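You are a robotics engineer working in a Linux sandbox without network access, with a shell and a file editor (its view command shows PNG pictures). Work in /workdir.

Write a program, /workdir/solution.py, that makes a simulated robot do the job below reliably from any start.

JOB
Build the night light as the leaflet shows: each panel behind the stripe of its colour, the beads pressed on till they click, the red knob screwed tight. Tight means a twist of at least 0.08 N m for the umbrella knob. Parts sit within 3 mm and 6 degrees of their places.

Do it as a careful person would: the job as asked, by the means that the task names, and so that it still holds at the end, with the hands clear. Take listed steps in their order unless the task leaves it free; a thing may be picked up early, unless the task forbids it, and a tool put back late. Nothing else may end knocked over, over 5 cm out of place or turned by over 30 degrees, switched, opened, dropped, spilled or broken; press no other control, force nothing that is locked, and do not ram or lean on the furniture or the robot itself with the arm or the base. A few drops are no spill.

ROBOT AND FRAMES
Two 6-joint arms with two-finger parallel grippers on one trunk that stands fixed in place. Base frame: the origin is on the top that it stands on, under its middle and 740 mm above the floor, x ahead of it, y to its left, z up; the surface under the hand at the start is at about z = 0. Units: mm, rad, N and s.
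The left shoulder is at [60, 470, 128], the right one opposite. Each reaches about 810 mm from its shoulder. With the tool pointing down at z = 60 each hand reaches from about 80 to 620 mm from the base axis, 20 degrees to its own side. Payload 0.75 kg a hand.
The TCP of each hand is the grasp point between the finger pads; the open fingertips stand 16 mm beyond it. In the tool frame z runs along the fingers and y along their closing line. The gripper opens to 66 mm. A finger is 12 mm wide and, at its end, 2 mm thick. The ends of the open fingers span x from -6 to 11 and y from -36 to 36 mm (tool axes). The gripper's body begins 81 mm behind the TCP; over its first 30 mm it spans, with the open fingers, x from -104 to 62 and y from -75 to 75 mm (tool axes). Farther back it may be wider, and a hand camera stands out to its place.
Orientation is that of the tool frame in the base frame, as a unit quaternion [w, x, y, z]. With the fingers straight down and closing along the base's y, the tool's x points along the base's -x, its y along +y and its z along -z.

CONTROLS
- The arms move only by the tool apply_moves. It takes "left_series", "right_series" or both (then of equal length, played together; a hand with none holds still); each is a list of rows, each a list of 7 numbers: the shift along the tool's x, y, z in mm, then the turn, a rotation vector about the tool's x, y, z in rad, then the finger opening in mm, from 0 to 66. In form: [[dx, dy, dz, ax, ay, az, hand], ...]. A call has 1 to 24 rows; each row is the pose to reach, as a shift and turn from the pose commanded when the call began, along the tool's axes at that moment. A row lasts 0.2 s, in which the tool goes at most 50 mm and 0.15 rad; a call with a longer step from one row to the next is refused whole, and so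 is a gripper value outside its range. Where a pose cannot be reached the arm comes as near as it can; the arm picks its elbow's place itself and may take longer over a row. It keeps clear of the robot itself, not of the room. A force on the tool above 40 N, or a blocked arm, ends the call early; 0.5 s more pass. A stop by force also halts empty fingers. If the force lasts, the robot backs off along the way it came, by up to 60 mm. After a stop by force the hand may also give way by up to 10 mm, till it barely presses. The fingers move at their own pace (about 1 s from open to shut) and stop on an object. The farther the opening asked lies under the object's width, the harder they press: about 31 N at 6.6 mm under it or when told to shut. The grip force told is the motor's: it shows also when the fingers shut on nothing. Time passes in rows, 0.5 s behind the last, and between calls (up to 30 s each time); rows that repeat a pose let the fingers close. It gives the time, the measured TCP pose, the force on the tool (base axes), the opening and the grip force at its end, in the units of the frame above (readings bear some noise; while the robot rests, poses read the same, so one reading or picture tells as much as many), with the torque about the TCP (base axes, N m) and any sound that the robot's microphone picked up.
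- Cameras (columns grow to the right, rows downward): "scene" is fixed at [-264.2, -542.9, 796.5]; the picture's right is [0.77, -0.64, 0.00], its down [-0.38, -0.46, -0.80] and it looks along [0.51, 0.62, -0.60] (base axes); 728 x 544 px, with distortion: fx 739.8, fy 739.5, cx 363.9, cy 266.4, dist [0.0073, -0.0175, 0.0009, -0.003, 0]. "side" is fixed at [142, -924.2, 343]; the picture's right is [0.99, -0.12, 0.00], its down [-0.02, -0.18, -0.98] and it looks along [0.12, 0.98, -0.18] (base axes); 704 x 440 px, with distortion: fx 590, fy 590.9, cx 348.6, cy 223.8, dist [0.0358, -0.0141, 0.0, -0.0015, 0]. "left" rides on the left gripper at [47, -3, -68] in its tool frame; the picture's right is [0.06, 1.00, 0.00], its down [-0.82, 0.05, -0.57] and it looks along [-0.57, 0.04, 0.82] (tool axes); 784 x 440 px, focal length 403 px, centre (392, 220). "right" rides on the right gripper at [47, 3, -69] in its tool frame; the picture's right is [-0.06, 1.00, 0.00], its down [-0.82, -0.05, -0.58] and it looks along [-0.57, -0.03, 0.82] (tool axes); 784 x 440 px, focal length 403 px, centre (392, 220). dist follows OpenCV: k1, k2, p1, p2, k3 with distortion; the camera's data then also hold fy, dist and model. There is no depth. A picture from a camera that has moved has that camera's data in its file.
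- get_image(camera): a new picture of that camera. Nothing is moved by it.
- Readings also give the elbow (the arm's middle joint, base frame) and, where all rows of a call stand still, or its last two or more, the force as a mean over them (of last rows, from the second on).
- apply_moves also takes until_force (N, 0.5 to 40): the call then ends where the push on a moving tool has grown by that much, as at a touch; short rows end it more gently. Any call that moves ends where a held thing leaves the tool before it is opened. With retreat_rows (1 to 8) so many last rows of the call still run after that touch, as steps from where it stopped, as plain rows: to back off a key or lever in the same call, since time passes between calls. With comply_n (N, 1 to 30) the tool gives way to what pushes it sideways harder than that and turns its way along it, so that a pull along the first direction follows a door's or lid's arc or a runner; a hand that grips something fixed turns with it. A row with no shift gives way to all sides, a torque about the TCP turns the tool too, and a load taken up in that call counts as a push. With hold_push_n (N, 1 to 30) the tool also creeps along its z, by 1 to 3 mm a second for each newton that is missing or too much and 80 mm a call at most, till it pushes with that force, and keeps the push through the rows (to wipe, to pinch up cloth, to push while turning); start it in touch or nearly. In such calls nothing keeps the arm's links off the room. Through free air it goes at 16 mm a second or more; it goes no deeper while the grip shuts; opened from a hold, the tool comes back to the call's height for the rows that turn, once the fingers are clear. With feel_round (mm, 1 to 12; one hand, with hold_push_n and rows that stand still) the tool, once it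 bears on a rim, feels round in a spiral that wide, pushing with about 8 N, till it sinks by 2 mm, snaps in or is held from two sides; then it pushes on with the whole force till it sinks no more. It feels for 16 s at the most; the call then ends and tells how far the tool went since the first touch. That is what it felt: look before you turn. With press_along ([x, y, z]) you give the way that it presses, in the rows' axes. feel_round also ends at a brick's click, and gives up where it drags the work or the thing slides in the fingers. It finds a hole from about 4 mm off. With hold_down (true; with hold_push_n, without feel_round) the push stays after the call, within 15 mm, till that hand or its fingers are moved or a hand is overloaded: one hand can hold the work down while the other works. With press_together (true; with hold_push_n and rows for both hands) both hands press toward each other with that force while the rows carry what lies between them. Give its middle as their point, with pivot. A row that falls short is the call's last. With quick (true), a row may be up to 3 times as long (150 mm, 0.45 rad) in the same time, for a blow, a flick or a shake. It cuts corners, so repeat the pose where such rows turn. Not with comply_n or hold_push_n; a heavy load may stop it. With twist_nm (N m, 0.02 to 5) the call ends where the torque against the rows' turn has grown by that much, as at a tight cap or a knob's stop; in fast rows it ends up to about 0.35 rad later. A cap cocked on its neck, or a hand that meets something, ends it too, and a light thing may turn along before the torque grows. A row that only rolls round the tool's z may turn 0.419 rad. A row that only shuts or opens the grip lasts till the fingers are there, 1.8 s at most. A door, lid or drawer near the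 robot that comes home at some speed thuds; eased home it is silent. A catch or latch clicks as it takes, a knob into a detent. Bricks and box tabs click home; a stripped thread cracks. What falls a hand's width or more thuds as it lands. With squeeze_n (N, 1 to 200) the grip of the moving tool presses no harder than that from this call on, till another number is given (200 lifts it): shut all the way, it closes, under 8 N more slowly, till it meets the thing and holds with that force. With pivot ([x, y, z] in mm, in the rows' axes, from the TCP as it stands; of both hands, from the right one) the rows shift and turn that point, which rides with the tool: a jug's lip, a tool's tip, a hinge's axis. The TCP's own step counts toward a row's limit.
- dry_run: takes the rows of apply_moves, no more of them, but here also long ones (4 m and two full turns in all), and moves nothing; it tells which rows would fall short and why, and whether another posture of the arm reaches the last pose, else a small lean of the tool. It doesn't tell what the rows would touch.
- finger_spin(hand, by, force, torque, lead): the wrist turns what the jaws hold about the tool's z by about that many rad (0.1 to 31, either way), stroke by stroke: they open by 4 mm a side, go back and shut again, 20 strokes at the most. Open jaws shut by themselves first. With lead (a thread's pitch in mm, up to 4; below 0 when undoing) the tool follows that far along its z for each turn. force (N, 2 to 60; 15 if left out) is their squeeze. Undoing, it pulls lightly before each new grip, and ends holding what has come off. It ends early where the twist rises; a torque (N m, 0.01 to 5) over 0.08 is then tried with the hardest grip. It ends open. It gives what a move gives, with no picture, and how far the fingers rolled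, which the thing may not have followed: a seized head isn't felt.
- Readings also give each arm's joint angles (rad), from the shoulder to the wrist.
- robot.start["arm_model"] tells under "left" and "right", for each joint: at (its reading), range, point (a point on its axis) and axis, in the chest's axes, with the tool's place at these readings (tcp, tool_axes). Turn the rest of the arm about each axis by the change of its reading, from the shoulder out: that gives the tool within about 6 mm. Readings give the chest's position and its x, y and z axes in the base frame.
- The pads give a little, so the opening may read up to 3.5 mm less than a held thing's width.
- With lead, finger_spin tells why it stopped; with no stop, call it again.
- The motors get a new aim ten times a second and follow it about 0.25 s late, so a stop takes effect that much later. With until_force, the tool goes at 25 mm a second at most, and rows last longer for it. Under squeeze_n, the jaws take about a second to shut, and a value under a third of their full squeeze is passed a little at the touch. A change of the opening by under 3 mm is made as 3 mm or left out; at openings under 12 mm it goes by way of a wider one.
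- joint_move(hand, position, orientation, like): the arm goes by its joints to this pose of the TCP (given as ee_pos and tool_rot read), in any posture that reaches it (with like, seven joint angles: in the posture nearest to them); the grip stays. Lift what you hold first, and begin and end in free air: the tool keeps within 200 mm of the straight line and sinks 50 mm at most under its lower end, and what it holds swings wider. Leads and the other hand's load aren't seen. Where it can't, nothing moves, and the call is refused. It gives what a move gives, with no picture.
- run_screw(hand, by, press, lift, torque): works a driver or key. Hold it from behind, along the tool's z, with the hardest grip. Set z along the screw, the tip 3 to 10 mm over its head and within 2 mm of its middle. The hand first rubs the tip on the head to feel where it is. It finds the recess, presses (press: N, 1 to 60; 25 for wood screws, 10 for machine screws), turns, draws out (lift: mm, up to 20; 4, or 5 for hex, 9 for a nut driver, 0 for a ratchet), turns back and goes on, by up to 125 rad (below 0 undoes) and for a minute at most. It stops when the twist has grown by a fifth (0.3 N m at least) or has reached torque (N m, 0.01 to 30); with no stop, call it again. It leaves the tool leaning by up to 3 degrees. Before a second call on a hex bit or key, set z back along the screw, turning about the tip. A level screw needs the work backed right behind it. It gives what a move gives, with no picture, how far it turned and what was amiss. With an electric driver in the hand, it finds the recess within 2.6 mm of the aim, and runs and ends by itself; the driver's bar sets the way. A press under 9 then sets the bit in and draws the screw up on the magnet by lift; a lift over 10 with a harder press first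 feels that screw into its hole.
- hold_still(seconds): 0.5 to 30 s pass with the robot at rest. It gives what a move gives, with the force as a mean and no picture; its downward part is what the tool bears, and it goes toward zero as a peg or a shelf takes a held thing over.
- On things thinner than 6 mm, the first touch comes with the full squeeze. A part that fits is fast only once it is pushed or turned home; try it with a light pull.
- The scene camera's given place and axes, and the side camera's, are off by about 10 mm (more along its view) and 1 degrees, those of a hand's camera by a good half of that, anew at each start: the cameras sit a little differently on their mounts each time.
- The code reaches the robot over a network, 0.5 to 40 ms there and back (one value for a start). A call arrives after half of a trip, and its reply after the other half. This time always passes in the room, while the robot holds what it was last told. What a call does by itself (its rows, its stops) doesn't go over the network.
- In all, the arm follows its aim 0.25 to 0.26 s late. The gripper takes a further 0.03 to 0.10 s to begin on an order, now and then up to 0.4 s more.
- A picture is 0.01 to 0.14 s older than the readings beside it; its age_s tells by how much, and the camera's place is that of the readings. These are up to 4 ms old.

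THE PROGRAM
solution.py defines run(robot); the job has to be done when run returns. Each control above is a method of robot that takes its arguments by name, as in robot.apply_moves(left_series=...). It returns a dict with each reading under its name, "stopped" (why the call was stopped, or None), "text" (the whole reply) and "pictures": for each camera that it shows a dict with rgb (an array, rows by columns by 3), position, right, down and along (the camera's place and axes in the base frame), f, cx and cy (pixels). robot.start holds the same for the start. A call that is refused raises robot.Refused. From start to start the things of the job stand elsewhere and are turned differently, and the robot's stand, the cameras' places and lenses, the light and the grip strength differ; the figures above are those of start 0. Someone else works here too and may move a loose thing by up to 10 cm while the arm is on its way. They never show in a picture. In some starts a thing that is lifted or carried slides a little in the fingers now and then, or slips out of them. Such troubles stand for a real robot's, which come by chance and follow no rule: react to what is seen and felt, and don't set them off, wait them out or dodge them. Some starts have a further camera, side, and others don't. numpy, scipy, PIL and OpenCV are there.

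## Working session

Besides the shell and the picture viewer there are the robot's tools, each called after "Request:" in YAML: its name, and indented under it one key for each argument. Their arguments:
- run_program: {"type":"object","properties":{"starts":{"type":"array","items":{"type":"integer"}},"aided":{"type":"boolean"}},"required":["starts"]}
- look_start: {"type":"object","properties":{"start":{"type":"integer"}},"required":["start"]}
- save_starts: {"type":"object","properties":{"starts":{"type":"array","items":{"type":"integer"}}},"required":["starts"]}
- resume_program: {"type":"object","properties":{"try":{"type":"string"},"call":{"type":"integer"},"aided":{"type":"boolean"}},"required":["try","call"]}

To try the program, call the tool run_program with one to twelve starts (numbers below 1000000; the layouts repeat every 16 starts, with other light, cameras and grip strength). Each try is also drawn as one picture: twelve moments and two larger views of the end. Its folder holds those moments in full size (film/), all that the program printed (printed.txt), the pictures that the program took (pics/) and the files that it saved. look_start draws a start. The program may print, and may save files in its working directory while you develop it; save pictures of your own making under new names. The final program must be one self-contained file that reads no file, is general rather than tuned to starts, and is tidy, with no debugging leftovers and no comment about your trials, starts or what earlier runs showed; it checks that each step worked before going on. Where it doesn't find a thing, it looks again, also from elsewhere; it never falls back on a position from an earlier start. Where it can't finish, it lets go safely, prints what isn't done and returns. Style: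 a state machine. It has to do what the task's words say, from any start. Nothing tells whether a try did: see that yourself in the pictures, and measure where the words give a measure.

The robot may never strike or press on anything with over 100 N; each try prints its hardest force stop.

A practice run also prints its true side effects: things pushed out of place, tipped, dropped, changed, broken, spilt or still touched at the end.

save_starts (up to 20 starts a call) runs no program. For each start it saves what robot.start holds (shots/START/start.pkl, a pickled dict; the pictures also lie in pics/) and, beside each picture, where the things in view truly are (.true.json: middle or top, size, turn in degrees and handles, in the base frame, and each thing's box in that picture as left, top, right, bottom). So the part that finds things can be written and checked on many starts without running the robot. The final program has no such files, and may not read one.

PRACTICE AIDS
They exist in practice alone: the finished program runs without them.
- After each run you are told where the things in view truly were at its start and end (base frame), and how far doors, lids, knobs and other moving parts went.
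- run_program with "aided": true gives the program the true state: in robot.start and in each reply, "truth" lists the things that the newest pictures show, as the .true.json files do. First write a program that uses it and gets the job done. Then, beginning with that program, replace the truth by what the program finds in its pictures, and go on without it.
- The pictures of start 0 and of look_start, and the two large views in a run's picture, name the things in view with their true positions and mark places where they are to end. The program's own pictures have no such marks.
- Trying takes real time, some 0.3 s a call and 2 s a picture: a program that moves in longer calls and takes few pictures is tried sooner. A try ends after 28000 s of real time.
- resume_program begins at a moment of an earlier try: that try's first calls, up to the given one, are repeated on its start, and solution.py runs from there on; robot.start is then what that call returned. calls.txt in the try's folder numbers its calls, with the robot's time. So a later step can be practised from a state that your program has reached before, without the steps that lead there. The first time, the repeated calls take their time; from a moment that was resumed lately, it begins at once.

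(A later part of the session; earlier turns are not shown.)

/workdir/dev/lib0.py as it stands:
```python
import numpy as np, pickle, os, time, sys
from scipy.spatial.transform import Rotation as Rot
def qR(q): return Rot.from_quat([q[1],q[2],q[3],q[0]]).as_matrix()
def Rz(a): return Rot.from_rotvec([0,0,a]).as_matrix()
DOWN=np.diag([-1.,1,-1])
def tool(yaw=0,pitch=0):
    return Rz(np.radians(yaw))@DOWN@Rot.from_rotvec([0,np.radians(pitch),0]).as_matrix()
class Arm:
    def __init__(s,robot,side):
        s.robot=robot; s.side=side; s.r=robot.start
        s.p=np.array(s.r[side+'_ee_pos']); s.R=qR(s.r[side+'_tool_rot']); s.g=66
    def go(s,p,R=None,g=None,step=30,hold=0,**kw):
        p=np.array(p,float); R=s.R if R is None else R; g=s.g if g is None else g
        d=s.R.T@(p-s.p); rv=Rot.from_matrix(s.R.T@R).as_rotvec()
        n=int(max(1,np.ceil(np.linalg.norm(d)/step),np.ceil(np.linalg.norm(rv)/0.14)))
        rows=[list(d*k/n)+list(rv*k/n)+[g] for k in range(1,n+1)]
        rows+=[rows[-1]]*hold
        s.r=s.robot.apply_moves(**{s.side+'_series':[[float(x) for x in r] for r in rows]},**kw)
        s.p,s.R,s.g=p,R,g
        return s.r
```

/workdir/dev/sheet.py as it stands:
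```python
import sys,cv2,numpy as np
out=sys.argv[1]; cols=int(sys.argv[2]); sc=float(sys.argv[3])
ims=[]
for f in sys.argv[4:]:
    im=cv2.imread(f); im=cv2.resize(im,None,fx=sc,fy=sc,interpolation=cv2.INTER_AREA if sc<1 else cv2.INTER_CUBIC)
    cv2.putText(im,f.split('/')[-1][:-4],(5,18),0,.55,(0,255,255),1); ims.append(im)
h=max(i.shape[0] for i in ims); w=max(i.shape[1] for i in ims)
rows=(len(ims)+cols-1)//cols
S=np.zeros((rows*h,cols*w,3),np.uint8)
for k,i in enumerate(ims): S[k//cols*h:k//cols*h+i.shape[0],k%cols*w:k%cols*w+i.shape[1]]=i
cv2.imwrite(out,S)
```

View /workdir/v/a.png

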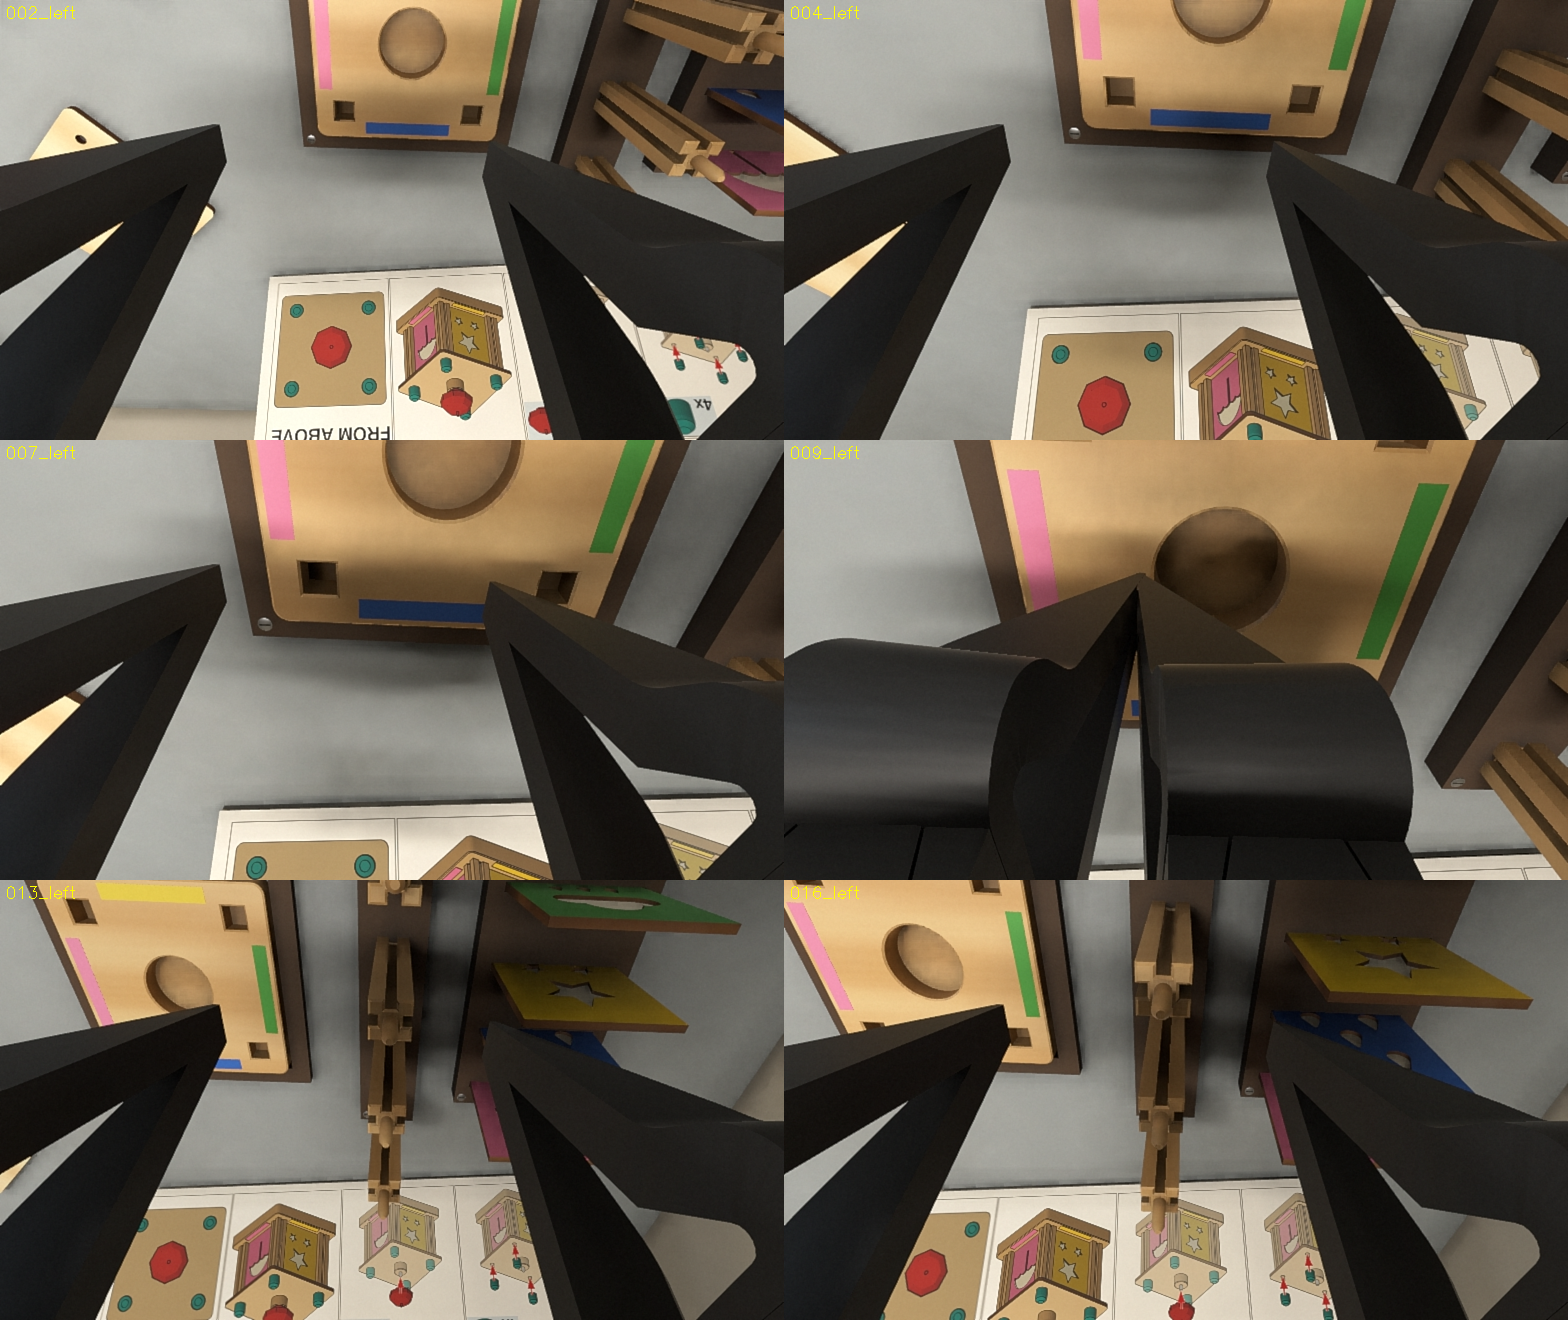

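View /workdir/v/b.png

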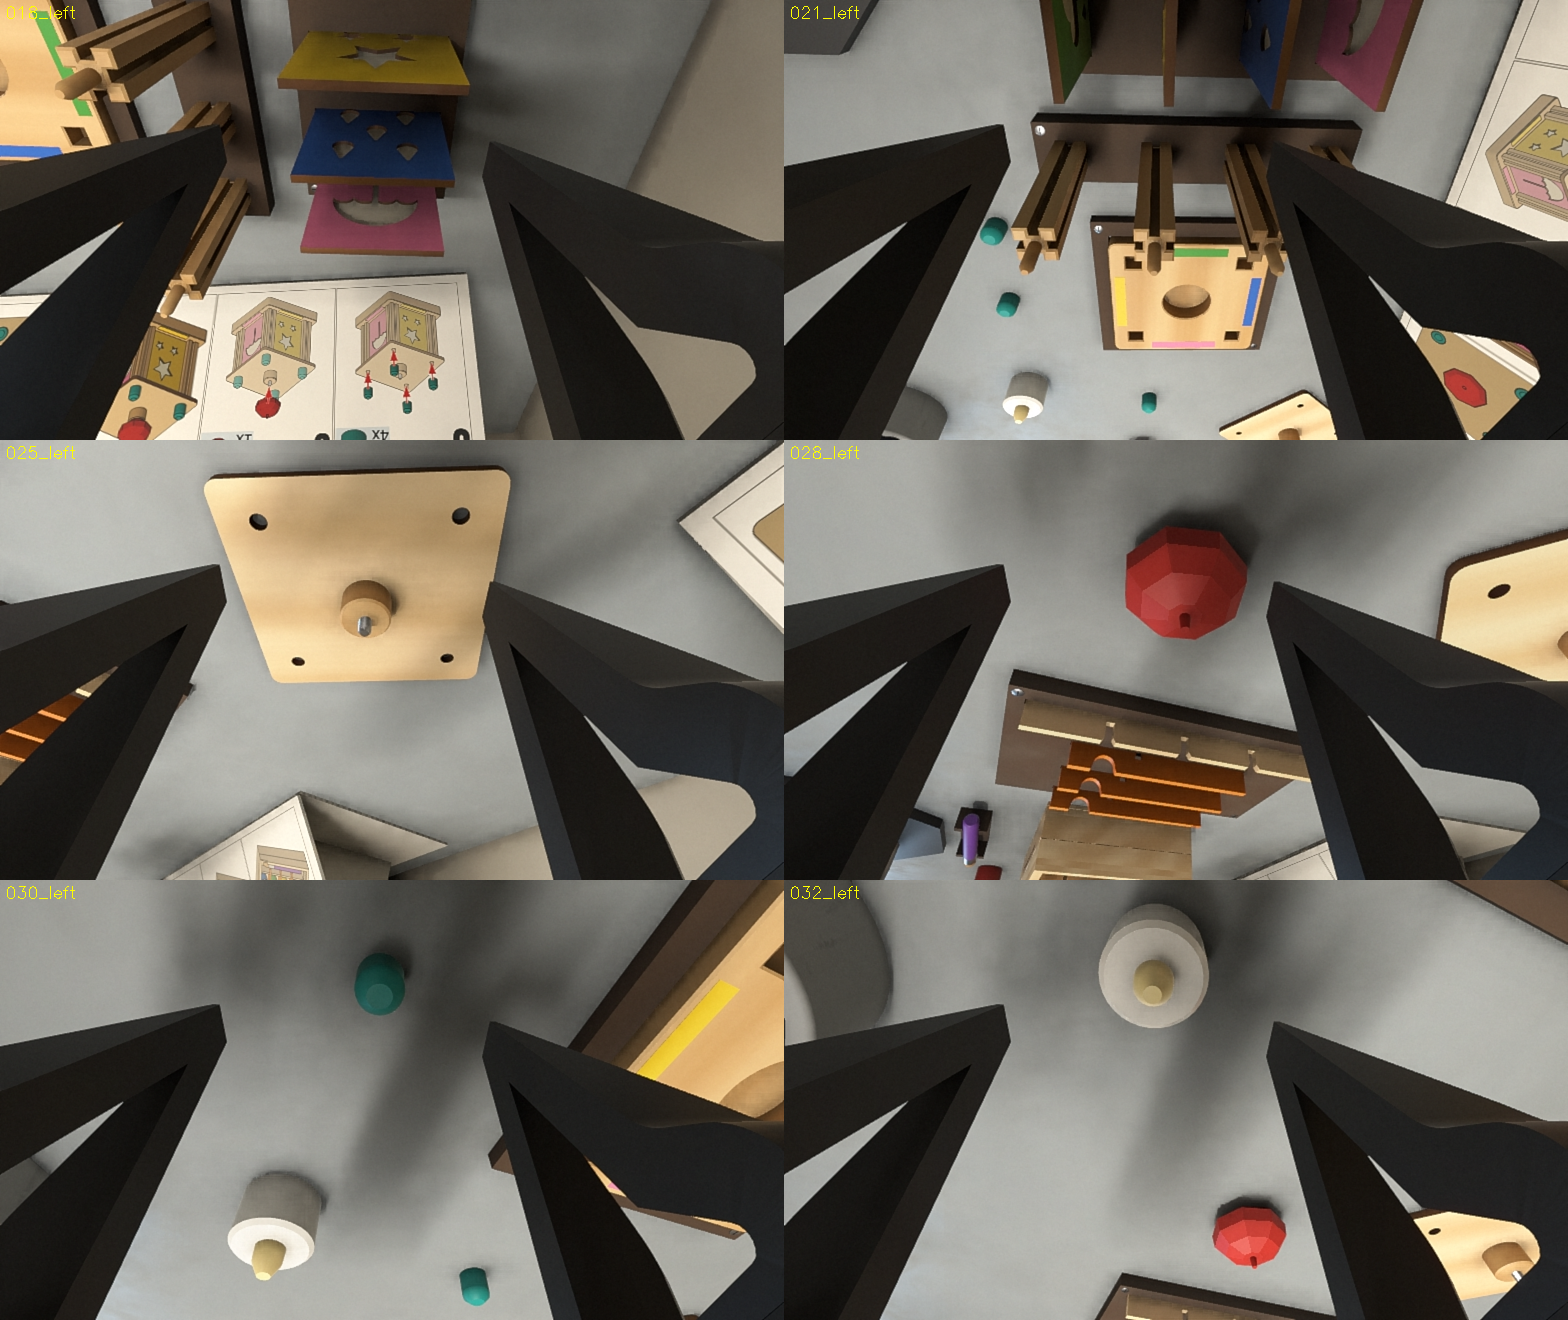

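```bash
cd /workdir; cat >> dev/lib0.py <<'E'
CAMP=np.array([47,-3,-68.]); CAMA=np.array([-0.57,0.04,0.82])
class Log:
    def __init__(s,robot,arm): s.robot=robot; s.arm=arm; s.log=[]
    def shot(s,tag,cam=None):
        a=s.arm; cam=cam or a.side
        r=s.robot.get_image(camera=cam)
        s.log.append(dict(tag=tag,p=a.p.copy(),R=a.R.copy(),r={k:v for k,v in a.r.items() if k not in('truth','pictures')},pic=r['pictures'][cam],truth=r.get('truth')))
    def note(s,tag):
        a=s.arm
        s.log.append(dict(tag=tag,p=a.p.copy(),R=a.R.copy(),r={k:v for k,v in a.r.items() if k not in('truth','pictures')}))
    def save(s): pickle.dump((s.robot.start,s.log),open('log.pkl','wb'))
def aim(target,R,dist,ang=24):
    d=np.array([-np.sin(np.radians(ang)),0.0,np.cos(np.radians(ang))])
    return np.array(target)-R@(CAMP+d*dist)
E
cat dev/lib0.py > solution.py; cat >> solution.py <<'E'
def run(robot):
    L=Arm(robot,'left'); G=Log(robot,L)
    rng=np.random.default_rng(1)
    L.go([300,185,220],tool(0))
    for yaw in [0,30,60,90,60,0,-30,-60,-90,-120,-150,-180,-135,-90,-45]:
        for k in range(3):
            R=tool(yaw+rng.uniform(-10,10),rng.uniform(-8,25))@Rot.from_rotvec([rng.uniform(-.25,.25),0,0]).as_matrix()
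            p=aim([300,185,18],R,rng.uniform(230,330),rng.uniform(20,30))
            p[2]=max(p[2],165)
            L.go(p,R,hold=1); G.shot('cal')
    L.go([280,185,150],tool(-45))
    for z in [130,110,90,70]:
        L.go([280,190,z],tool(-45),hold=1); G.shot('down')
    for z in [90,110]:
        L.go([280,190,z],tool(-45),hold=1); G.shot('up')
    p0=L.p.copy()
    for ax in range(3):
        for d in [1,2,3,4,6,8,10,9,8,7,6,4,2,0,-2,-4,-6,-4,-2,0]:
            p=p0.copy(); p[ax]+=d
            L.go(p)
            if d in(10,-6,4,0): G.shot('step%d'%ax)
            else: G.note('step%d'%ax)
    for k in range(3):
        L.r=robot.hold_still(seconds=1.0); G.note('still')
    G.save()
E
```

```text
(no output)
```

Request:
run_program:
  starts: [0,16,3]

```text
start 0: the program ran to its end; ended at 124 s after 185 calls; force stops 0; side effects: none; picture: runs/003_start0/film.png
truly, at the start (base frame, mm): battery light middle [147.0, 48.0, 21.0], turned -29.0 degrees; corner post middle [222.0, 315.0, 64.0], turned -90.0 degrees; corner post middle [274.0, 315.0, 64.0], turned -90.0 degrees; corner post middle [326.0, 315.0, 64.0], turned -90.0 degrees; corner post middle [378.0, 315.0, 64.0], turned -90.0 degrees; side panel middle [321.0, 410.0, 48.0], turned -90.0 degrees; side panel middle [237.0, 410.0, 48.0], turned -90.0 degrees; side panel middle [363.0, 410.0, 48.0], turned -90.0 degrees; side panel middle [279.0, 410.0, 48.0], turned -90.0 degrees; roof plate middle [434.0, -50.0, 15.0], turned 43.0 degrees; cap bead middle [99.0, 237.0, 9.0], turned -3.0 degrees; cap bead middle [157.0, 247.0, 9.0], turned -117.0 degrees; cap bead middle [152.0, 171.0, 9.0], turned -55.0 degrees; cap bead middle [269.0, 21.0, 9.0], turned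 -111.0 degrees; umbrella knob middle [258.0, -86.0, 18.0], turned -98.0 degrees; paint case middle [310.0, -445.0, 26.0], turned -90.0 degrees
truly, at the end (base frame, mm): battery light middle [147.0, 48.0, 21.0], turned -29.0 degrees; corner post middle [222.0, 315.0, 64.0], turned -90.0 degrees; corner post middle [274.0, 315.0, 64.0], turned -90.0 degrees; corner post middle [326.0, 315.0, 64.0], turned -90.0 degrees; corner post middle [378.0, 315.0, 64.0], turned -90.0 degrees; side panel middle [321.0, 410.0, 48.0], turned -90.0 degrees; side panel middle [237.0, 410.0, 48.0], turned -90.0 degrees; side panel middle [363.0, 410.0, 48.0], turned -90.0 degrees; side panel middle [279.0, 410.0, 48.0], turned -90.0 degrees; roof plate middle [434.0, -50.0, 15.0], turned 43.0 degrees; cap bead middle [99.0, 237.0, 9.0], turned -3.0 degrees; cap bead middle [157.0, 247.0, 9.0], turned -117.0 degrees; cap bead middle [152.0, 171.0, 9.0], turned -55.0 degrees; cap bead middle [269.0, 21.0, 9.0], turned -111.0 degrees; umbrella knob middle [258.0, -86.0, 18.0], turned -98.0 degrees; night light base middle [300.0, 185.0, 9.0], turned -90.0 degrees

start 16: the program ran to its end; ended at 122 s after 185 calls; force stops 0; side effects: none; picture: runs/003_start16/film.png
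truly, at the start (base frame, mm): battery light middle [147.0, 48.0, 21.0], turned -29.0 degrees; corner post middle [222.0, 315.0, 64.0], turned -90.0 degrees; corner post middle [274.0, 315.0, 64.0], turned -90.0 degrees; corner post middle [326.0, 315.0, 64.0], turned -90.0 degrees; corner post middle [378.0, 315.0, 64.0], turned -90.0 degrees; side panel middle [321.0, 410.0, 48.0], turned -90.0 degrees; side panel middle [237.0, 410.0, 48.0], turned -90.0 degrees; side panel middle [363.0, 410.0, 48.0], turned -90.0 degrees; side panel middle [279.0, 410.0, 48.0], turned -90.0 degrees; roof plate middle [434.0, -50.0, 15.0], turned 43.0 degrees; cap bead middle [99.0, 237.0, 9.0], turned -3.0 degrees; cap bead middle [157.0, 247.0, 9.0], turned -117.0 degrees; cap bead middle [152.0, 171.0, 9.0], turned -55.0 degrees; cap bead middle [269.0, 21.0, 9.0], turned -111.0 degrees; umbrella knob middle [258.0, -86.0, 18.0], turned -98.0 degrees; paint case middle [310.0, -445.0, 26.0], turned -90.0 degrees
truly, at the end (base frame, mm): battery light middle [147.0, 48.0, 21.0], turned -29.0 degrees; corner post middle [222.0, 315.0, 64.0], turned -90.0 degrees; corner post middle [274.0, 315.0, 64.0], turned -90.0 degrees; corner post middle [326.0, 315.0, 64.0], turned -90.0 degrees; corner post middle [378.0, 315.0, 64.0], turned -90.0 degrees; side panel middle [321.0, 410.0, 48.0], turned -90.0 degrees; side panel middle [237.0, 410.0, 48.0], turned -90.0 degrees; side panel middle [363.0, 410.0, 48.0], turned -90.0 degrees; side panel middle [279.0, 410.0, 48.0], turned -90.0 degrees; roof plate middle [434.0, -50.0, 15.0], turned 43.0 degrees; cap bead middle [99.0, 237.0, 9.0], turned -3.0 degrees; cap bead middle [157.0, 247.0, 9.0], turned -117.0 degrees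; cap bead middle [152.0, 171.0, 9.0], turned -55.0 degrees; cap bead middle [269.0, 21.0, 9.0], turned -111.0 degrees; umbrella knob middle [258.0, -86.0, 18.0], turned -98.0 degrees; night light base middle [300.0, 185.0, 9.0], turned -90.0 degrees

start 3: the program ran to its end; ended at 128 s after 185 calls; force stops 0; side effects: none; picture: runs/003_start3/film.png
truly, at the start (base frame, mm): battery light middle [137.0, 156.0, 21.0], turned -86.0 degrees; corner post middle [222.0, 315.0, 64.0], turned -90.0 degrees; corner post middle [274.0, 315.0, 64.0], turned -90.0 degrees; corner post middle [326.0, 315.0, 64.0], turned -90.0 degrees; corner post middle [378.0, 315.0, 64.0], turned -90.0 degrees; side panel middle [321.0, 410.0, 48.0], turned -90.0 degrees; side panel middle [237.0, 410.0, 48.0], turned -90.0 degrees; side panel middle [363.0, 410.0, 48.0], turned -90.0 degrees; side panel middle [279.0, 410.0, 48.0], turned -90.0 degrees; roof plate middle [360.0, -39.0, 15.0], turned -38.0 degrees; cap bead middle [138.0, 293.0, 9.0], turned 159.0 degrees; cap bead middle [176.0, 253.0, 9.0], turned -82.0 degrees; cap bead middle [183.0, 148.0, 9.0], turned -63.0 degrees; cap bead middle [184.0, 105.0, 9.0], turned -95.0 degrees; umbrella knob middle [223.0, 37.0, 18.0], turned -109.0 degrees; paint case middle [310.0, -445.0, 26.0], turned -90.0 degrees
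truly, at the end (base frame, mm): battery light middle [137.0, 156.0, 21.0], turned -86.0 degrees; corner post middle [222.0, 315.0, 64.0], turned -90.0 degrees; corner post middle [274.0, 315.0, 64.0], turned -90.0 degrees; corner post middle [326.0, 315.0, 64.0], turned -90.0 degrees; corner post middle [378.0, 315.0, 64.0], turned -90.0 degrees; side panel middle [321.0, 410.0, 48.0], turned -90.0 degrees; side panel middle [237.0, 410.0, 48.0], turned -90.0 degrees; side panel middle [363.0, 410.0, 48.0], turned -90.0 degrees; side panel middle [279.0, 410.0, 48.0], turned -90.0 degrees; roof plate middle [360.0, -39.0, 15.0], turned -38.0 degrees; cap bead middle [138.0, 293.0, 9.0], turned 159.0 degrees; cap bead middle [176.0, 253.0, 9.0], turned -82.0 degrees; cap bead middle [183.0, 148.0, 9.0], turned -63.0 degrees; cap bead middle [184.0, 105.0, 9.0], turned -95.0 degrees; umbrella knob middle [223.0, 37.0, 18.0], turned -109.0 degrees; night light base middle [300.0, 185.0, 9.0], turned -90.0 degrees
```

```bash
cd /workdir; cat > dev/an1.py <<'E'
import pickle,sys,numpy as np
sys.path.insert(0,'dev')
from lib0 import *
np.set_printoptions(precision=2,suppress=True,linewidth=200)
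st,log=pickle.load(open('runs/003_start0/log.pkl','rb'))
p0=None
for e in log[45:]:
    r=e['r']; p=np.array(r['left_ee_pos']); R=qR(r['left_tool_rot'])
    print(e['tag'],e['p'],p-e['p'],np.degrees(Rot.from_matrix(R@e['R'].T).as_rotvec()),r['left_joint angles'],r['left_contact_force'])
e=log[50]; print({k:v for k,v in e['pic'].items() if k!='rgb'})
for e in log[:8]:
    r=e['r']; p=np.array(r['left_ee_pos']); R=qR(r['left_tool_rot']); c=e['pic']
    print(R.T@(c['position']-p), R.T@c['along'], R.T@c['right'])
E
python3 dev/an1.py
```

```text
down [280. 190. 130.] [ 5.  -4.7 -8.9] [ 2.16 -0.77  0.33] [0.92, 0.086, 0.0, 1.829, -0.035, 1.251, 0.15] [2.8, -4.5, 1.3]
down [280. 190. 110.] [ 5.4 -3.9 -1.8] [ 1.62 -1.17  0.33] [0.918, 0.093, 0.0, 1.866, -0.037, 1.196, 0.15] [-0.3, -0.3, 2.3]
down [280. 190.  90.] [ 7.1 -3.7 -1.1] [ 1.62 -1.17  0.33] [0.915, 0.12, 0.0, 1.899, -0.037, 1.133, 0.15] [-0.5, -1.1, 3.4]
down [280. 190.  70.] [ 8.6 -4.1 -0.5] [ 1.62 -1.17  0.33] [0.911, 0.154, 0.0, 1.927, -0.038, 1.072, 0.148] [0.8, -1.5, 3.8]
up [280. 190.  90.] [  4.8   1.  -12.8] [ 3.19 -0.08  0.33] [0.911, 0.141, 0.0, 1.915, -0.038, 1.129, 0.148] [-0.1, 0.2, -4.0]
up [280. 190. 110.] [  4.6   1.2 -12.4] [ 3.15 -0.19  0.44] [0.913, 0.112, 0.0, 1.88, -0.038, 1.194, 0.148] [1.3, 0.4, -4.7]
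step0 [281. 190. 110.] [  3.9   0.8 -11.9] [ 3.   -0.25  0.33] [0.913, 0.112, 0.0, 1.88, -0.038, 1.194, 0.147] [-1.2, 1.0, -4.4]
step0 [282. 190. 110.] [  3.4   1.  -11.8] [ 3.04 -0.14  0.18] [0.911, 0.112, 0.0, 1.878, -0.038, 1.194, 0.143] [-1.1, -0.6, -2.8]
step0 [283. 190. 110.] [  2.7   1.  -11.5] [ 3.04 -0.14  0.18] [0.911, 0.11, 0.0, 1.878, -0.038, 1.194, 0.143] [-0.8, 0.8, -4.3]
step0 [284. 190. 110.] [  2.6   0.6 -10.6] [ 2.85 -0.31  0.18] [0.909, 0.11, 0.0, 1.874, -0.038, 1.194, 0.141] [-1.5, 1.5, -2.5]
step0 [286. 190. 110.] [ 2.5  0.5 -9.3] [ 2.7  -0.37  0.33] [0.904, 0.11, 0.0, 1.871, -0.038, 1.194, 0.138] [-1.5, 2.0, -1.5]
step0 [288. 190. 110.] [ 2.7  0.3 -8.3] [ 2.46 -0.65  0.33] [0.901, 0.11, 0.0, 1.866, -0.038, 1.194, 0.133] [-2.5, 2.7, -1.6]
step0 [290. 190. 110.] [ 3.2  0.4 -6.5] [ 2.27 -0.81  0.33] [0.895, 0.11, 0.0, 1.861, -0.038, 1.194, 0.129] [-3.1, 5.2, -1.9]
step0 [289. 190. 110.] [ 4.3  0.3 -6.4] [ 2.27 -0.81  0.33] [0.895, 0.11, 0.0, 1.859, -0.038, 1.194, 0.129] [-2.2, 2.4, -1.2]
step0 [288. 190. 110.] [ 5.2  0.1 -6.4] [ 2.27 -0.81  0.33] [0.895, 0.11, 0.0, 1.859, -0.038, 1.194, 0.129] [-1.2, 1.4, 0.2]
step0 [287. 190. 110.] [ 6.2  0.1 -6.3] [ 2.27 -0.81  0.33] [0.895, 0.112, 0.0, 1.859, -0.038, 1.194, 0.129] [-0.6, 1.3, -0.1]
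step0 [286. 190. 110.] [ 6.9 -0.4 -6.6] [ 2.27 -0.81  0.33] [0.897, 0.112, 0.0, 1.859, -0.038, 1.194, 0.131] [1.0, -0.8, 1.1]
step0 [284. 190. 110.] [ 8.1 -1.  -6.6] [ 2.27 -0.81  0.33] [0.899, 0.11, 0.0, 1.859, -0.038, 1.194, 0.133] [1.4, -2.0, 0.3]
step0 [282. 190. 110.] [ 7.3 -2.2 -7.6] [ 2.31 -0.71  0.33] [0.908, 0.11, 0.0, 1.864, -0.038, 1.192, 0.14] [2.9, -3.5, 1.6]
step0 [280. 190. 110.] [ 8.3 -2.5 -7.9] [ 2.31 -0.71  0.33] [0.911, 0.11, 0.0, 1.864, -0.038, 1.192, 0.143] [4.8, -4.5, 1.3]
step0 [278. 190. 110.] [ 7.7 -1.9 -9.6] [ 2.5  -0.54  0.33] [0.915, 0.11, 0.0, 1.871, -0.038, 1.192, 0.148] [4.4, -5.7, -0.2]
step0 [276. 190. 110.] [  7.9  -2.5 -10.1] [ 2.76 -0.52  0.29] [0.92, 0.11, 0.0, 1.874, -0.038, 1.192, 0.154] [4.3, -5.3, 0.1]
step0 [274. 190. 110.] [  8.2  -2.1 -10.1] [ 2.61 -0.59  0.33] [0.923, 0.106, 0.0, 1.878, -0.038, 1.19, 0.157] [5.0, -6.4, -0.2]
step0 [276. 190. 110.] [  5.9  -2.3 -10. ] [ 2.61 -0.59  0.33] [0.923, 0.105, 0.0, 1.88, -0.038, 1.19, 0.157] [3.4, -4.4, 1.0]
step0 [278. 190. 110.] [ 4.6 -1.7 -9.9] [ 2.61 -0.59  0.33] [0.922, 0.105, 0.0, 1.88, -0.038, 1.19, 0.155] [2.1, -3.1, -0.9]
step0 [280. 190. 110.] [ 4.7 -0.2 -9.7] [ 2.65 -0.48  0.33] [0.915, 0.105, 0.0, 1.88, -0.038, 1.19, 0.148] [-0.9, 1.3, -2.0]
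step1 [280. 191. 110.] [ 4.7 -1.3 -9.6] [ 2.5  -0.54  0.23] [0.915, 0.105, 0.0, 1.88, -0.038, 1.19, 0.148] [0.8, -1.8, -2.2]
step1 [280. 192. 110.] [ 5.1 -2.  -9.5] [ 2.5  -0.54  0.23] [0.913, 0.105, 0.0, 1.88, -0.038, 1.19, 0.147] [3.1, -4.1, -1.1]
step1 [280. 193. 110.] [ 5.5 -2.5 -9.5] [ 2.5  -0.54  0.23] [0.913, 0.103, 0.0, 1.88, -0.038, 1.19, 0.145] [4.3, -5.3, 0.5]
step1 [280. 194. 110.] [  5.5  -1.8 -10.7] [ 2.7  -0.37  0.33] [0.909, 0.103, 0.0, 1.885, -0.038, 1.187, 0.141] [4.9, -5.1, 0.5]
step1 [280. 196. 110.] [  5.1  -3.  -10.3] [ 2.66 -0.48  0.18] [0.908, 0.099, 0.0, 1.888, -0.038, 1.187, 0.14] [3.5, -6.5, 0.1]
step1 [280. 198. 110.] [ 5.8 -2.5 -9.7] [ 2.65 -0.48  0.33] [0.902, 0.094, 0.0, 1.894, -0.038, 1.187, 0.134] [4.2, -5.0, -0.7]
step1 [280. 200. 110.] [  5.7  -2.4 -10.2] [ 2.7  -0.37  0.33] [0.899, 0.089, 0.0, 1.901, -0.038, 1.185, 0.133] [4.4, -5.4, 1.1]
step1 [280. 199. 110.] [  5.6  -1.4 -10.2] [ 2.7  -0.37  0.33] [0.899, 0.089, 0.0, 1.901, -0.038, 1.185, 0.133] [3.7, -4.6, -0.4]
step1 [280. 198. 110.] [  5.6  -0.3 -10.1] [ 2.7  -0.37  0.33] [0.899, 0.089, 0.0, 1.902, -0.038, 1.185, 0.133] [1.0, -2.4, -1.4]
step1 [280. 197. 110.] [  5.5   0.6 -10. ] [ 2.65 -0.48  0.33] [0.899, 0.087, 0.0, 1.901, -0.038, 1.185, 0.133] [0.2, 0.0, -2.5]
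step1 [280. 196. 110.] [ 4.6  0.8 -9.8] [ 2.65 -0.48  0.33] [0.902, 0.087, 0.0, 1.901, -0.038, 1.185, 0.136] [0.3, 0.6, -1.9]
step1 [280. 194. 110.] [ 4.7  1.  -8.3] [ 2.46 -0.65  0.33] [0.904, 0.087, 0.0, 1.895, -0.038, 1.185, 0.138] [-2.5, 3.6, -2.1]
step1 [280. 192. 110.] [ 5.3  1.6 -6.8] [ 2.42 -0.75  0.33] [0.908, 0.087, 0.0, 1.89, -0.038, 1.189, 0.14] [-3.2, 5.0, -2.4]
step1 [280. 190. 110.] [ 5.2  0.8 -5. ] [ 2.22 -0.92  0.18] [0.911, 0.091, 0.0, 1.881, -0.038, 1.192, 0.143] [-4.3, 6.1, -1.6]
step1 [280. 188. 110.] [ 4.7  1.5 -5.7] [ 2.22 -0.92  0.33] [0.915, 0.094, 0.0, 1.878, -0.038, 1.192, 0.147] [-3.8, 5.8, -0.8]
step1 [280. 186. 110.] [ 5.   0.8 -6.3] [ 2.22 -0.92  0.33] [0.918, 0.101, 0.0, 1.869, -0.038, 1.192, 0.152] [-4.1, 5.0, -2.1]
step1 [280. 184. 110.] [ 5.8  1.7 -7.2] [ 2.27 -0.81  0.33] [0.92, 0.108, 0.0, 1.864, -0.038, 1.192, 0.154] [-3.2, 5.1, -0.5]
step1 [280. 186. 110.] [ 5.6 -0.5 -7.5] [ 2.27 -0.81  0.33] [0.922, 0.11, 0.0, 1.864, -0.038, 1.192, 0.155] [-0.5, 0.3, -0.4]
step1 [280. 188. 110.] [ 5.9 -2.3 -7.5] [ 2.27 -0.81  0.33] [0.92, 0.11, 0.0, 1.864, -0.038, 1.192, 0.154] [1.9, -2.9, 0.6]
step1 [280. 190. 110.] [ 6.2 -3.8 -7.7] [ 2.31 -0.71  0.33] [0.918, 0.11, 0.0, 1.866, -0.038, 1.192, 0.152] [3.0, -5.0, 1.5]
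step2 [280. 190. 111.] [ 5.6 -3.2 -9.6] [ 2.42 -0.75  0.33] [0.916, 0.11, 0.0, 1.868, -0.038, 1.192, 0.15] [3.7, -4.6, 0.9]
step2 [280. 190. 112.] [  5.5  -3.  -10.6] [ 2.46 -0.65  0.33] [0.916, 0.11, 0.0, 1.868, -0.038, 1.192, 0.15] [2.4, -2.4, -2.0]
step2 [280. 190. 113.] [  5.2  -2.5 -11.3] [ 2.5  -0.54  0.33] [0.916, 0.108, 0.0, 1.868, -0.038, 1.196, 0.15] [1.4, -1.8, -2.3]
step2 [280. 190. 114.] [  4.6  -1.6 -12.2] [ 2.85 -0.31  0.29] [0.916, 0.108, 0.0, 1.868, -0.038, 1.203, 0.15] [0.9, -0.8, -3.7]
step2 [280. 190. 116.] [  3.9  -1.  -13.9] [ 3.04 -0.14  0.29] [0.916, 0.108, 0.0, 1.868, -0.038, 1.208, 0.15] [-0.2, 0.1, -4.5]
step2 [280. 190. 118.] [  3.7  -0.4 -14.1] [ 3.3  -0.13  0.29] [0.916, 0.106, 0.0, 1.864, -0.038, 1.215, 0.15] [0.0, -0.2, -3.4]
step2 [280. 190. 120.] [  4.2  -0.9 -14.4] [ 3.15 -0.19  0.18] [0.916, 0.105, 0.0, 1.859, -0.038, 1.22, 0.15] [-0.2, -0.6, -4.1]
step2 [280. 190. 119.] [  4.2  -0.7 -12.7] [ 3.15 -0.19  0.33] [0.916, 0.105, 0.0, 1.859, -0.038, 1.222, 0.15] [0.2, -1.6, -3.0]
step2 [280. 190. 118.] [  4.6  -0.7 -11.5] [ 3.04 -0.14  0.18] [0.916, 0.103, 0.0, 1.859, -0.038, 1.222, 0.148] [2.0, -2.1, -1.3]
step2 [280. 190. 117.] [  4.9  -1.  -10.5] [ 3.   -0.25  0.29] [0.916, 0.103, 0.0, 1.859, -0.038, 1.218, 0.147] [1.8, -2.6, -1.8]
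step2 [280. 190. 116.] [ 5.6 -2.  -9.4] [ 2.76 -0.52  0.33] [0.916, 0.103, 0.0, 1.859, -0.038, 1.213, 0.147] [2.4, -3.3, -0.6]
step2 [280. 190. 114.] [ 6.  -2.4 -8.1] [ 2.42 -0.75  0.33] [0.915, 0.103, 0.0, 1.861, -0.038, 1.206, 0.147] [3.3, -4.8, 1.9]
step2 [280. 190. 112.] [ 6.6 -3.2 -6.4] [ 2.27 -0.82  0.18] [0.915, 0.103, 0.0, 1.862, -0.038, 1.201, 0.147] [2.8, -3.4, 1.1]
step2 [280. 190. 110.] [ 6.6 -3.  -5.6] [ 2.07 -0.98  0.18] [0.915, 0.103, 0.0, 1.868, -0.038, 1.192, 0.147] [1.9, -3.0, 1.2]
step2 [280. 190. 108.] [ 6.5 -3.2 -4.5] [ 1.97 -0.94  0.18] [0.915, 0.103, 0.0, 1.869, -0.038, 1.189, 0.147] [1.4, -2.7, 1.2]
step2 [280. 190. 106.] [ 5.9 -2.3 -4.6] [ 1.97 -0.94  0.18] [0.915, 0.103, 0.0, 1.878, -0.038, 1.18, 0.147] [2.2, -2.5, 1.9]
step2 [280. 190. 104.] [ 6.4 -2.8 -3.7] [ 1.88 -1.15  0.33] [0.915, 0.103, 0.0, 1.881, -0.038, 1.171, 0.148] [1.7, -1.9, 2.6]
step2 [280. 190. 106.] [ 6.3 -2.8 -5.8] [ 1.88 -1.15  0.33] [0.915, 0.103, 0.0, 1.881, -0.038, 1.171, 0.148] [1.1, -0.8, 0.2]
step2 [280. 190. 108.] [ 5.2 -0.9 -7.9] [ 2.27 -0.81  0.33] [0.915, 0.103, 0.0, 1.881, -0.038, 1.182, 0.148] [-0.8, 1.3, -1.7]
step2 [280. 190. 110.] [ 4.2 -0.2 -9.6] [ 2.5  -0.54  0.33] [0.915, 0.103, 0.0, 1.881, -0.038, 1.189, 0.148] [-1.4, 2.0, -1.6]
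still [280. 190. 110.] [ 4.4 -0.4 -9.3] [ 2.5  -0.54  0.33] [0.915, 0.103, 0.0, 1.881, -0.038, 1.189, 0.148] [-0.9, 0.8, -2.3]
still [280. 190. 110.] [ 4.4 -0.6 -9. ] [ 2.46 -0.65  0.33] [0.915, 0.103, 0.0, 1.88, -0.038, 1.189, 0.148] [-1.1, 1.2, -2.8]
still [280. 190. 110.] [ 4.5 -0.7 -8.8] [ 2.46 -0.65  0.33] [0.915, 0.101, 0.0, 1.88, -0.038, 1.189, 0.148] [0.2, -0.1, -1.6]
{'position': array([248.8, 218.3, 168.1]), 'right': array([0.66, 0.75, 0.04]), 'down': array([ 0.62, -0.57,  0.55]), 'along': array([ 0.44, -0.33, -0.84]), 'f': 403.4, 'cx': 392.0, 'cy': 220.0, 'age_s': 0.033}
[ 47.72  -3.14 -69.16] [-0.58  0.03  0.82] [0.06 1.   0.  ]
[ 47.55  -2.92 -68.98] [-0.57  0.03  0.82] [0.06 1.   0.  ]
[ 47.64  -2.86 -69.04] [-0.57  0.03  0.82] [0.06 1.   0.  ]
[ 47.32  -2.4  -69.29] [-0.57  0.03  0.82] [0.06 1.   0.  ]
[ 47.35  -2.75 -69.13] [-0.57  0.03  0.82] [0.06 1.   0.  ]
[ 47.64  -2.85 -68.75] [-0.57  0.03  0.82] [0.06 1.   0.  ]
[ 47.33  -2.54 -69.24] [-0.57  0.03  0.82] [ 0.06  1.   -0.  ]
[ 47.16  -2.58 -69.45] [-0.58  0.04  0.82] [ 0.06  1.   -0.  ]
```

```bash
cd /workdir; P=runs/003_start3/pics; python3 dev/sheet.py v/a.png 4 0.5 $(ls $P/*_left.png | sed -n '2,46p' | awk 'NR%2==1' | head -24)
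```

```text
(no output)
```

View /workdir/v/a.png

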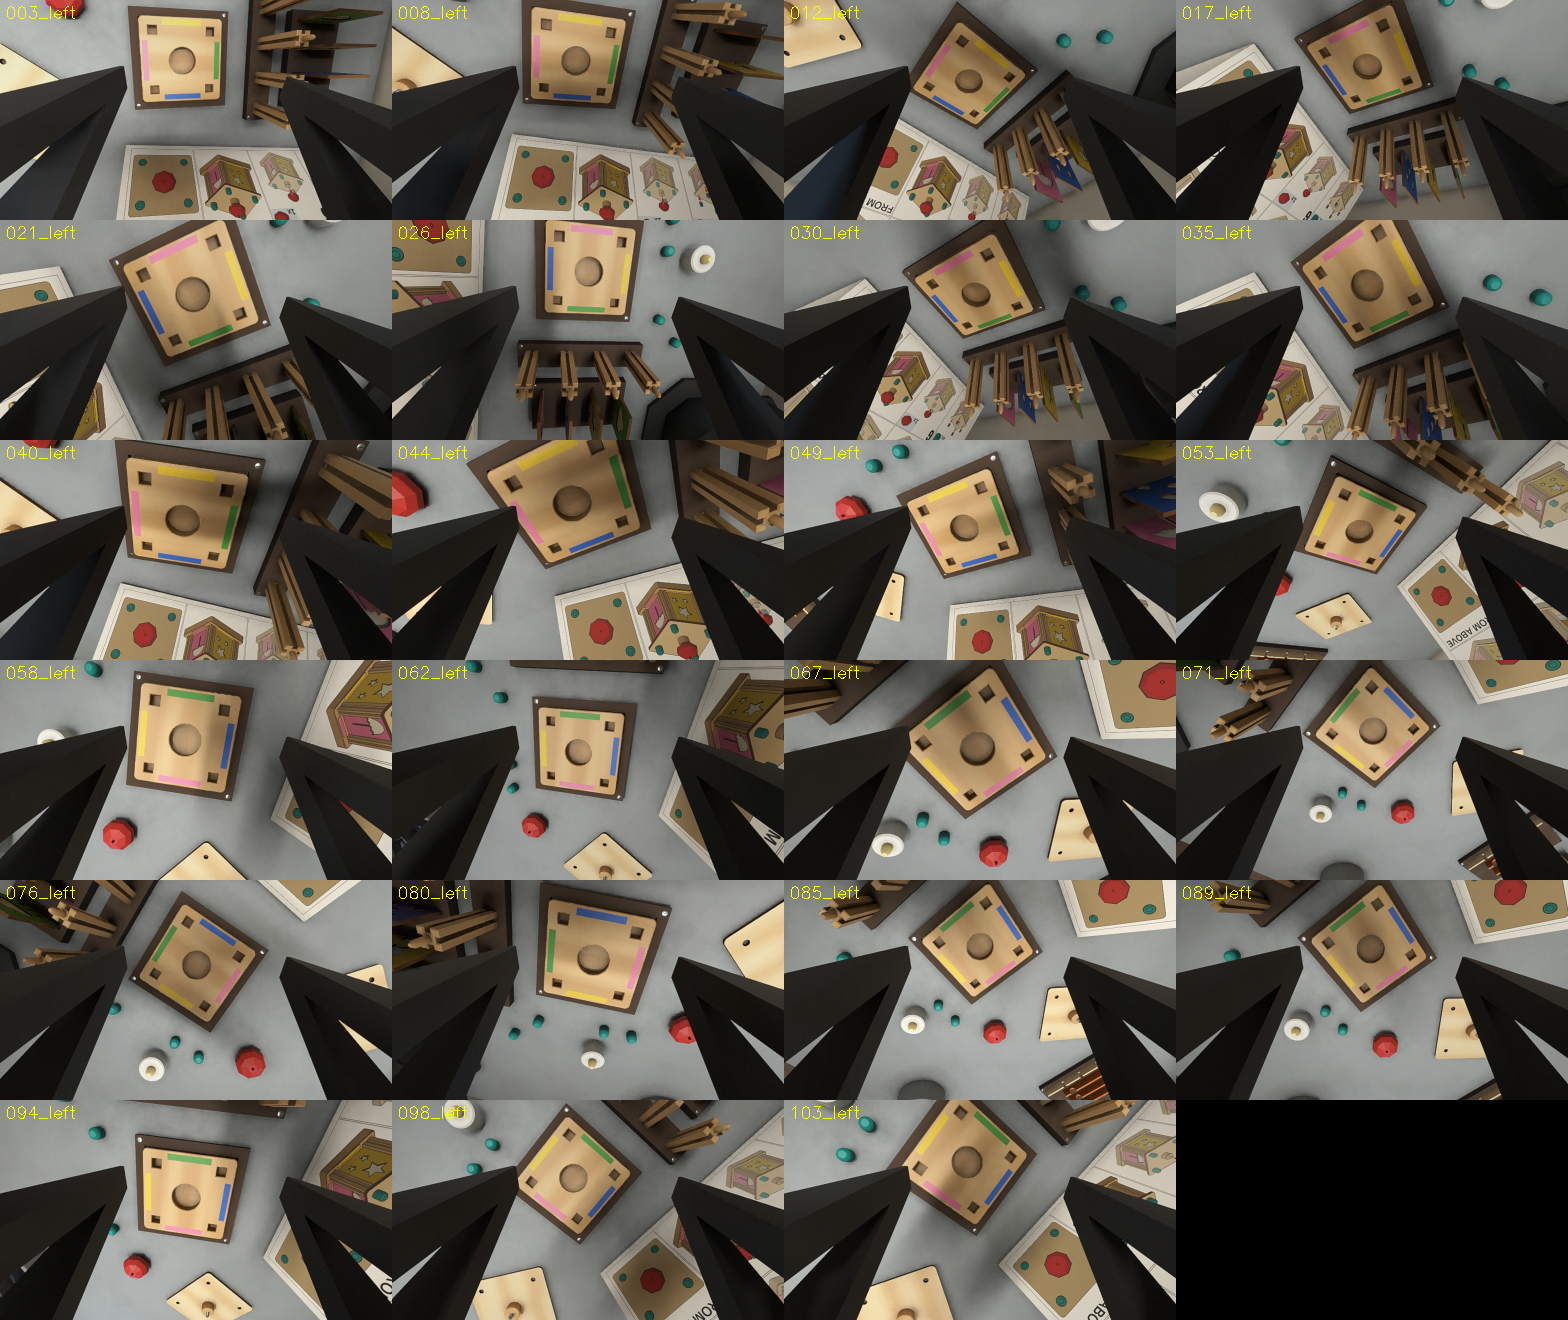

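```bash
cd /workdir; cat > dev/an2.py <<'E'
import pickle,sys,numpy as np,cv2
sys.path.insert(0,'dev')
from lib0 import *
np.set_printoptions(precision=2,suppress=True,linewidth=200)
def cam(pic): return np.array([pic['right'],pic['down'],pic['along']]).T, np.array(pic['position'])
def rect(pic,R,t,z,c,half,s):
    n=int(2*half*s); g=(np.arange(n)+.5)/s-half
    X,Y=np.meshgrid(g,-g); P=np.stack([X+c[0],Y+c[1],np.full_like(X,z)],-1)
    q=(P-t)@R; u=q[...,0]/q[...,2]*pic['f']+pic['cx']-.5; v=q[...,1]/q[...,2]*pic['f']+pic['cy']-.5
    return cv2.remap(pic['rgb'],u.astype('f4'),v.astype('f4'),cv2.INTER_CUBIC)
if __name__=='__main__':
    st,log=pickle.load(open('runs/003_start3/log.pkl','rb'))
    out=[]
    for i in [24,0,26,40,32,12]:
        pic=log[i]['pic']; R,t=cam(pic)
        out.append(rect(pic,R,t,18,(300,185),100,2.5)[:,:,::-1])
    cv2.imwrite('v/a.png',np.vstack([np.hstack(out[:3]),np.hstack(out[3:])]))
    for s in (0,16,3):
        st,log=pickle.load(open(f'runs/003_start{s}/log.pkl','rb'))
        pic=log[24]['pic']; R,t=cam(pic)
        im=rect(pic,R,t,18,(300,185),100,1)
        print(s); 
        hsv=cv2.cvtColor(im,cv2.COLOR_RGB2HSV)
        print(hsv[100,30:170:4].tolist())
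E
python3 dev/an2.py | cut -c1-700
```

```text
0
[[15, 104, 81], [22, 121, 234], [24, 153, 240], [22, 125, 234], [17, 100, 221], [17, 103, 223], [17, 105, 221], [17, 100, 227], [17, 95, 229], [18, 93, 234], [19, 92, 232], [17, 107, 190], [15, 114, 101], [15, 101, 147], [16, 104, 167], [16, 104, 170], [15, 101, 171], [17, 99, 173], [17, 95, 161], [17, 121, 152], [17, 106, 190], [17, 109, 175], [17, 113, 160], [17, 116, 152], [16, 113, 149], [17, 115, 148], [16, 119, 146], [12, 72, 145], [111, 145, 121], [126, 53, 101], [15, 166, 40], [13, 100, 46], [14, 108, 52], [24, 16, 78], [26, 20, 88]]
16
[[43, 11, 165], [20, 17, 183], [14, 92, 91], [12, 84, 88], [20, 113, 240], [25, 155, 251], [23, 136, 255], [17, 102, 229], [17, 102, 230], [17, 102, 229], [17, 100, 234], [17, 95, 238], [18, 94, 242], [21, 78, 255], [15, 129, 65], [16, 101, 156], [17, 99, 181], [17, 101, 181], [16, 101, 184], [17, 104, 186], [16, 98, 190], [17, 98, 182], [16, 96, 156], [17, 112, 173], [18, 109, 171], [18, 114, 156], [17, 115, 151], [17, 115, 148], [17, 120, 147], [16, 119, 146], [13, 69, 140], [110, 146, 124], [113, 91, 90], [15, 204, 30], [13, 98, 47]]
3
[[12, 86, 86], [12, 86, 89], [14, 115, 80], [23, 125, 245], [25, 148, 246], [22, 123, 242], [16, 101, 228], [17, 99, 227], [16, 99, 226], [17, 98, 231], [18, 96, 232], [18, 91, 235], [18, 87, 238], [16, 111, 174], [15, 95, 116], [16, 92, 171], [16, 97, 179], [16, 101, 180], [16, 103, 183], [16, 104, 189], [17, 96, 186], [17, 95, 175], [17, 93, 164], [18, 103, 195], [18, 104, 184], [17, 110, 163], [17, 115, 151], [17, 119, 144], [17, 120, 138], [17, 121, 137], [16, 122, 134], [110, 153, 115], [110, 154, 114], [16, 122, 142], [13, 89, 40]]
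```

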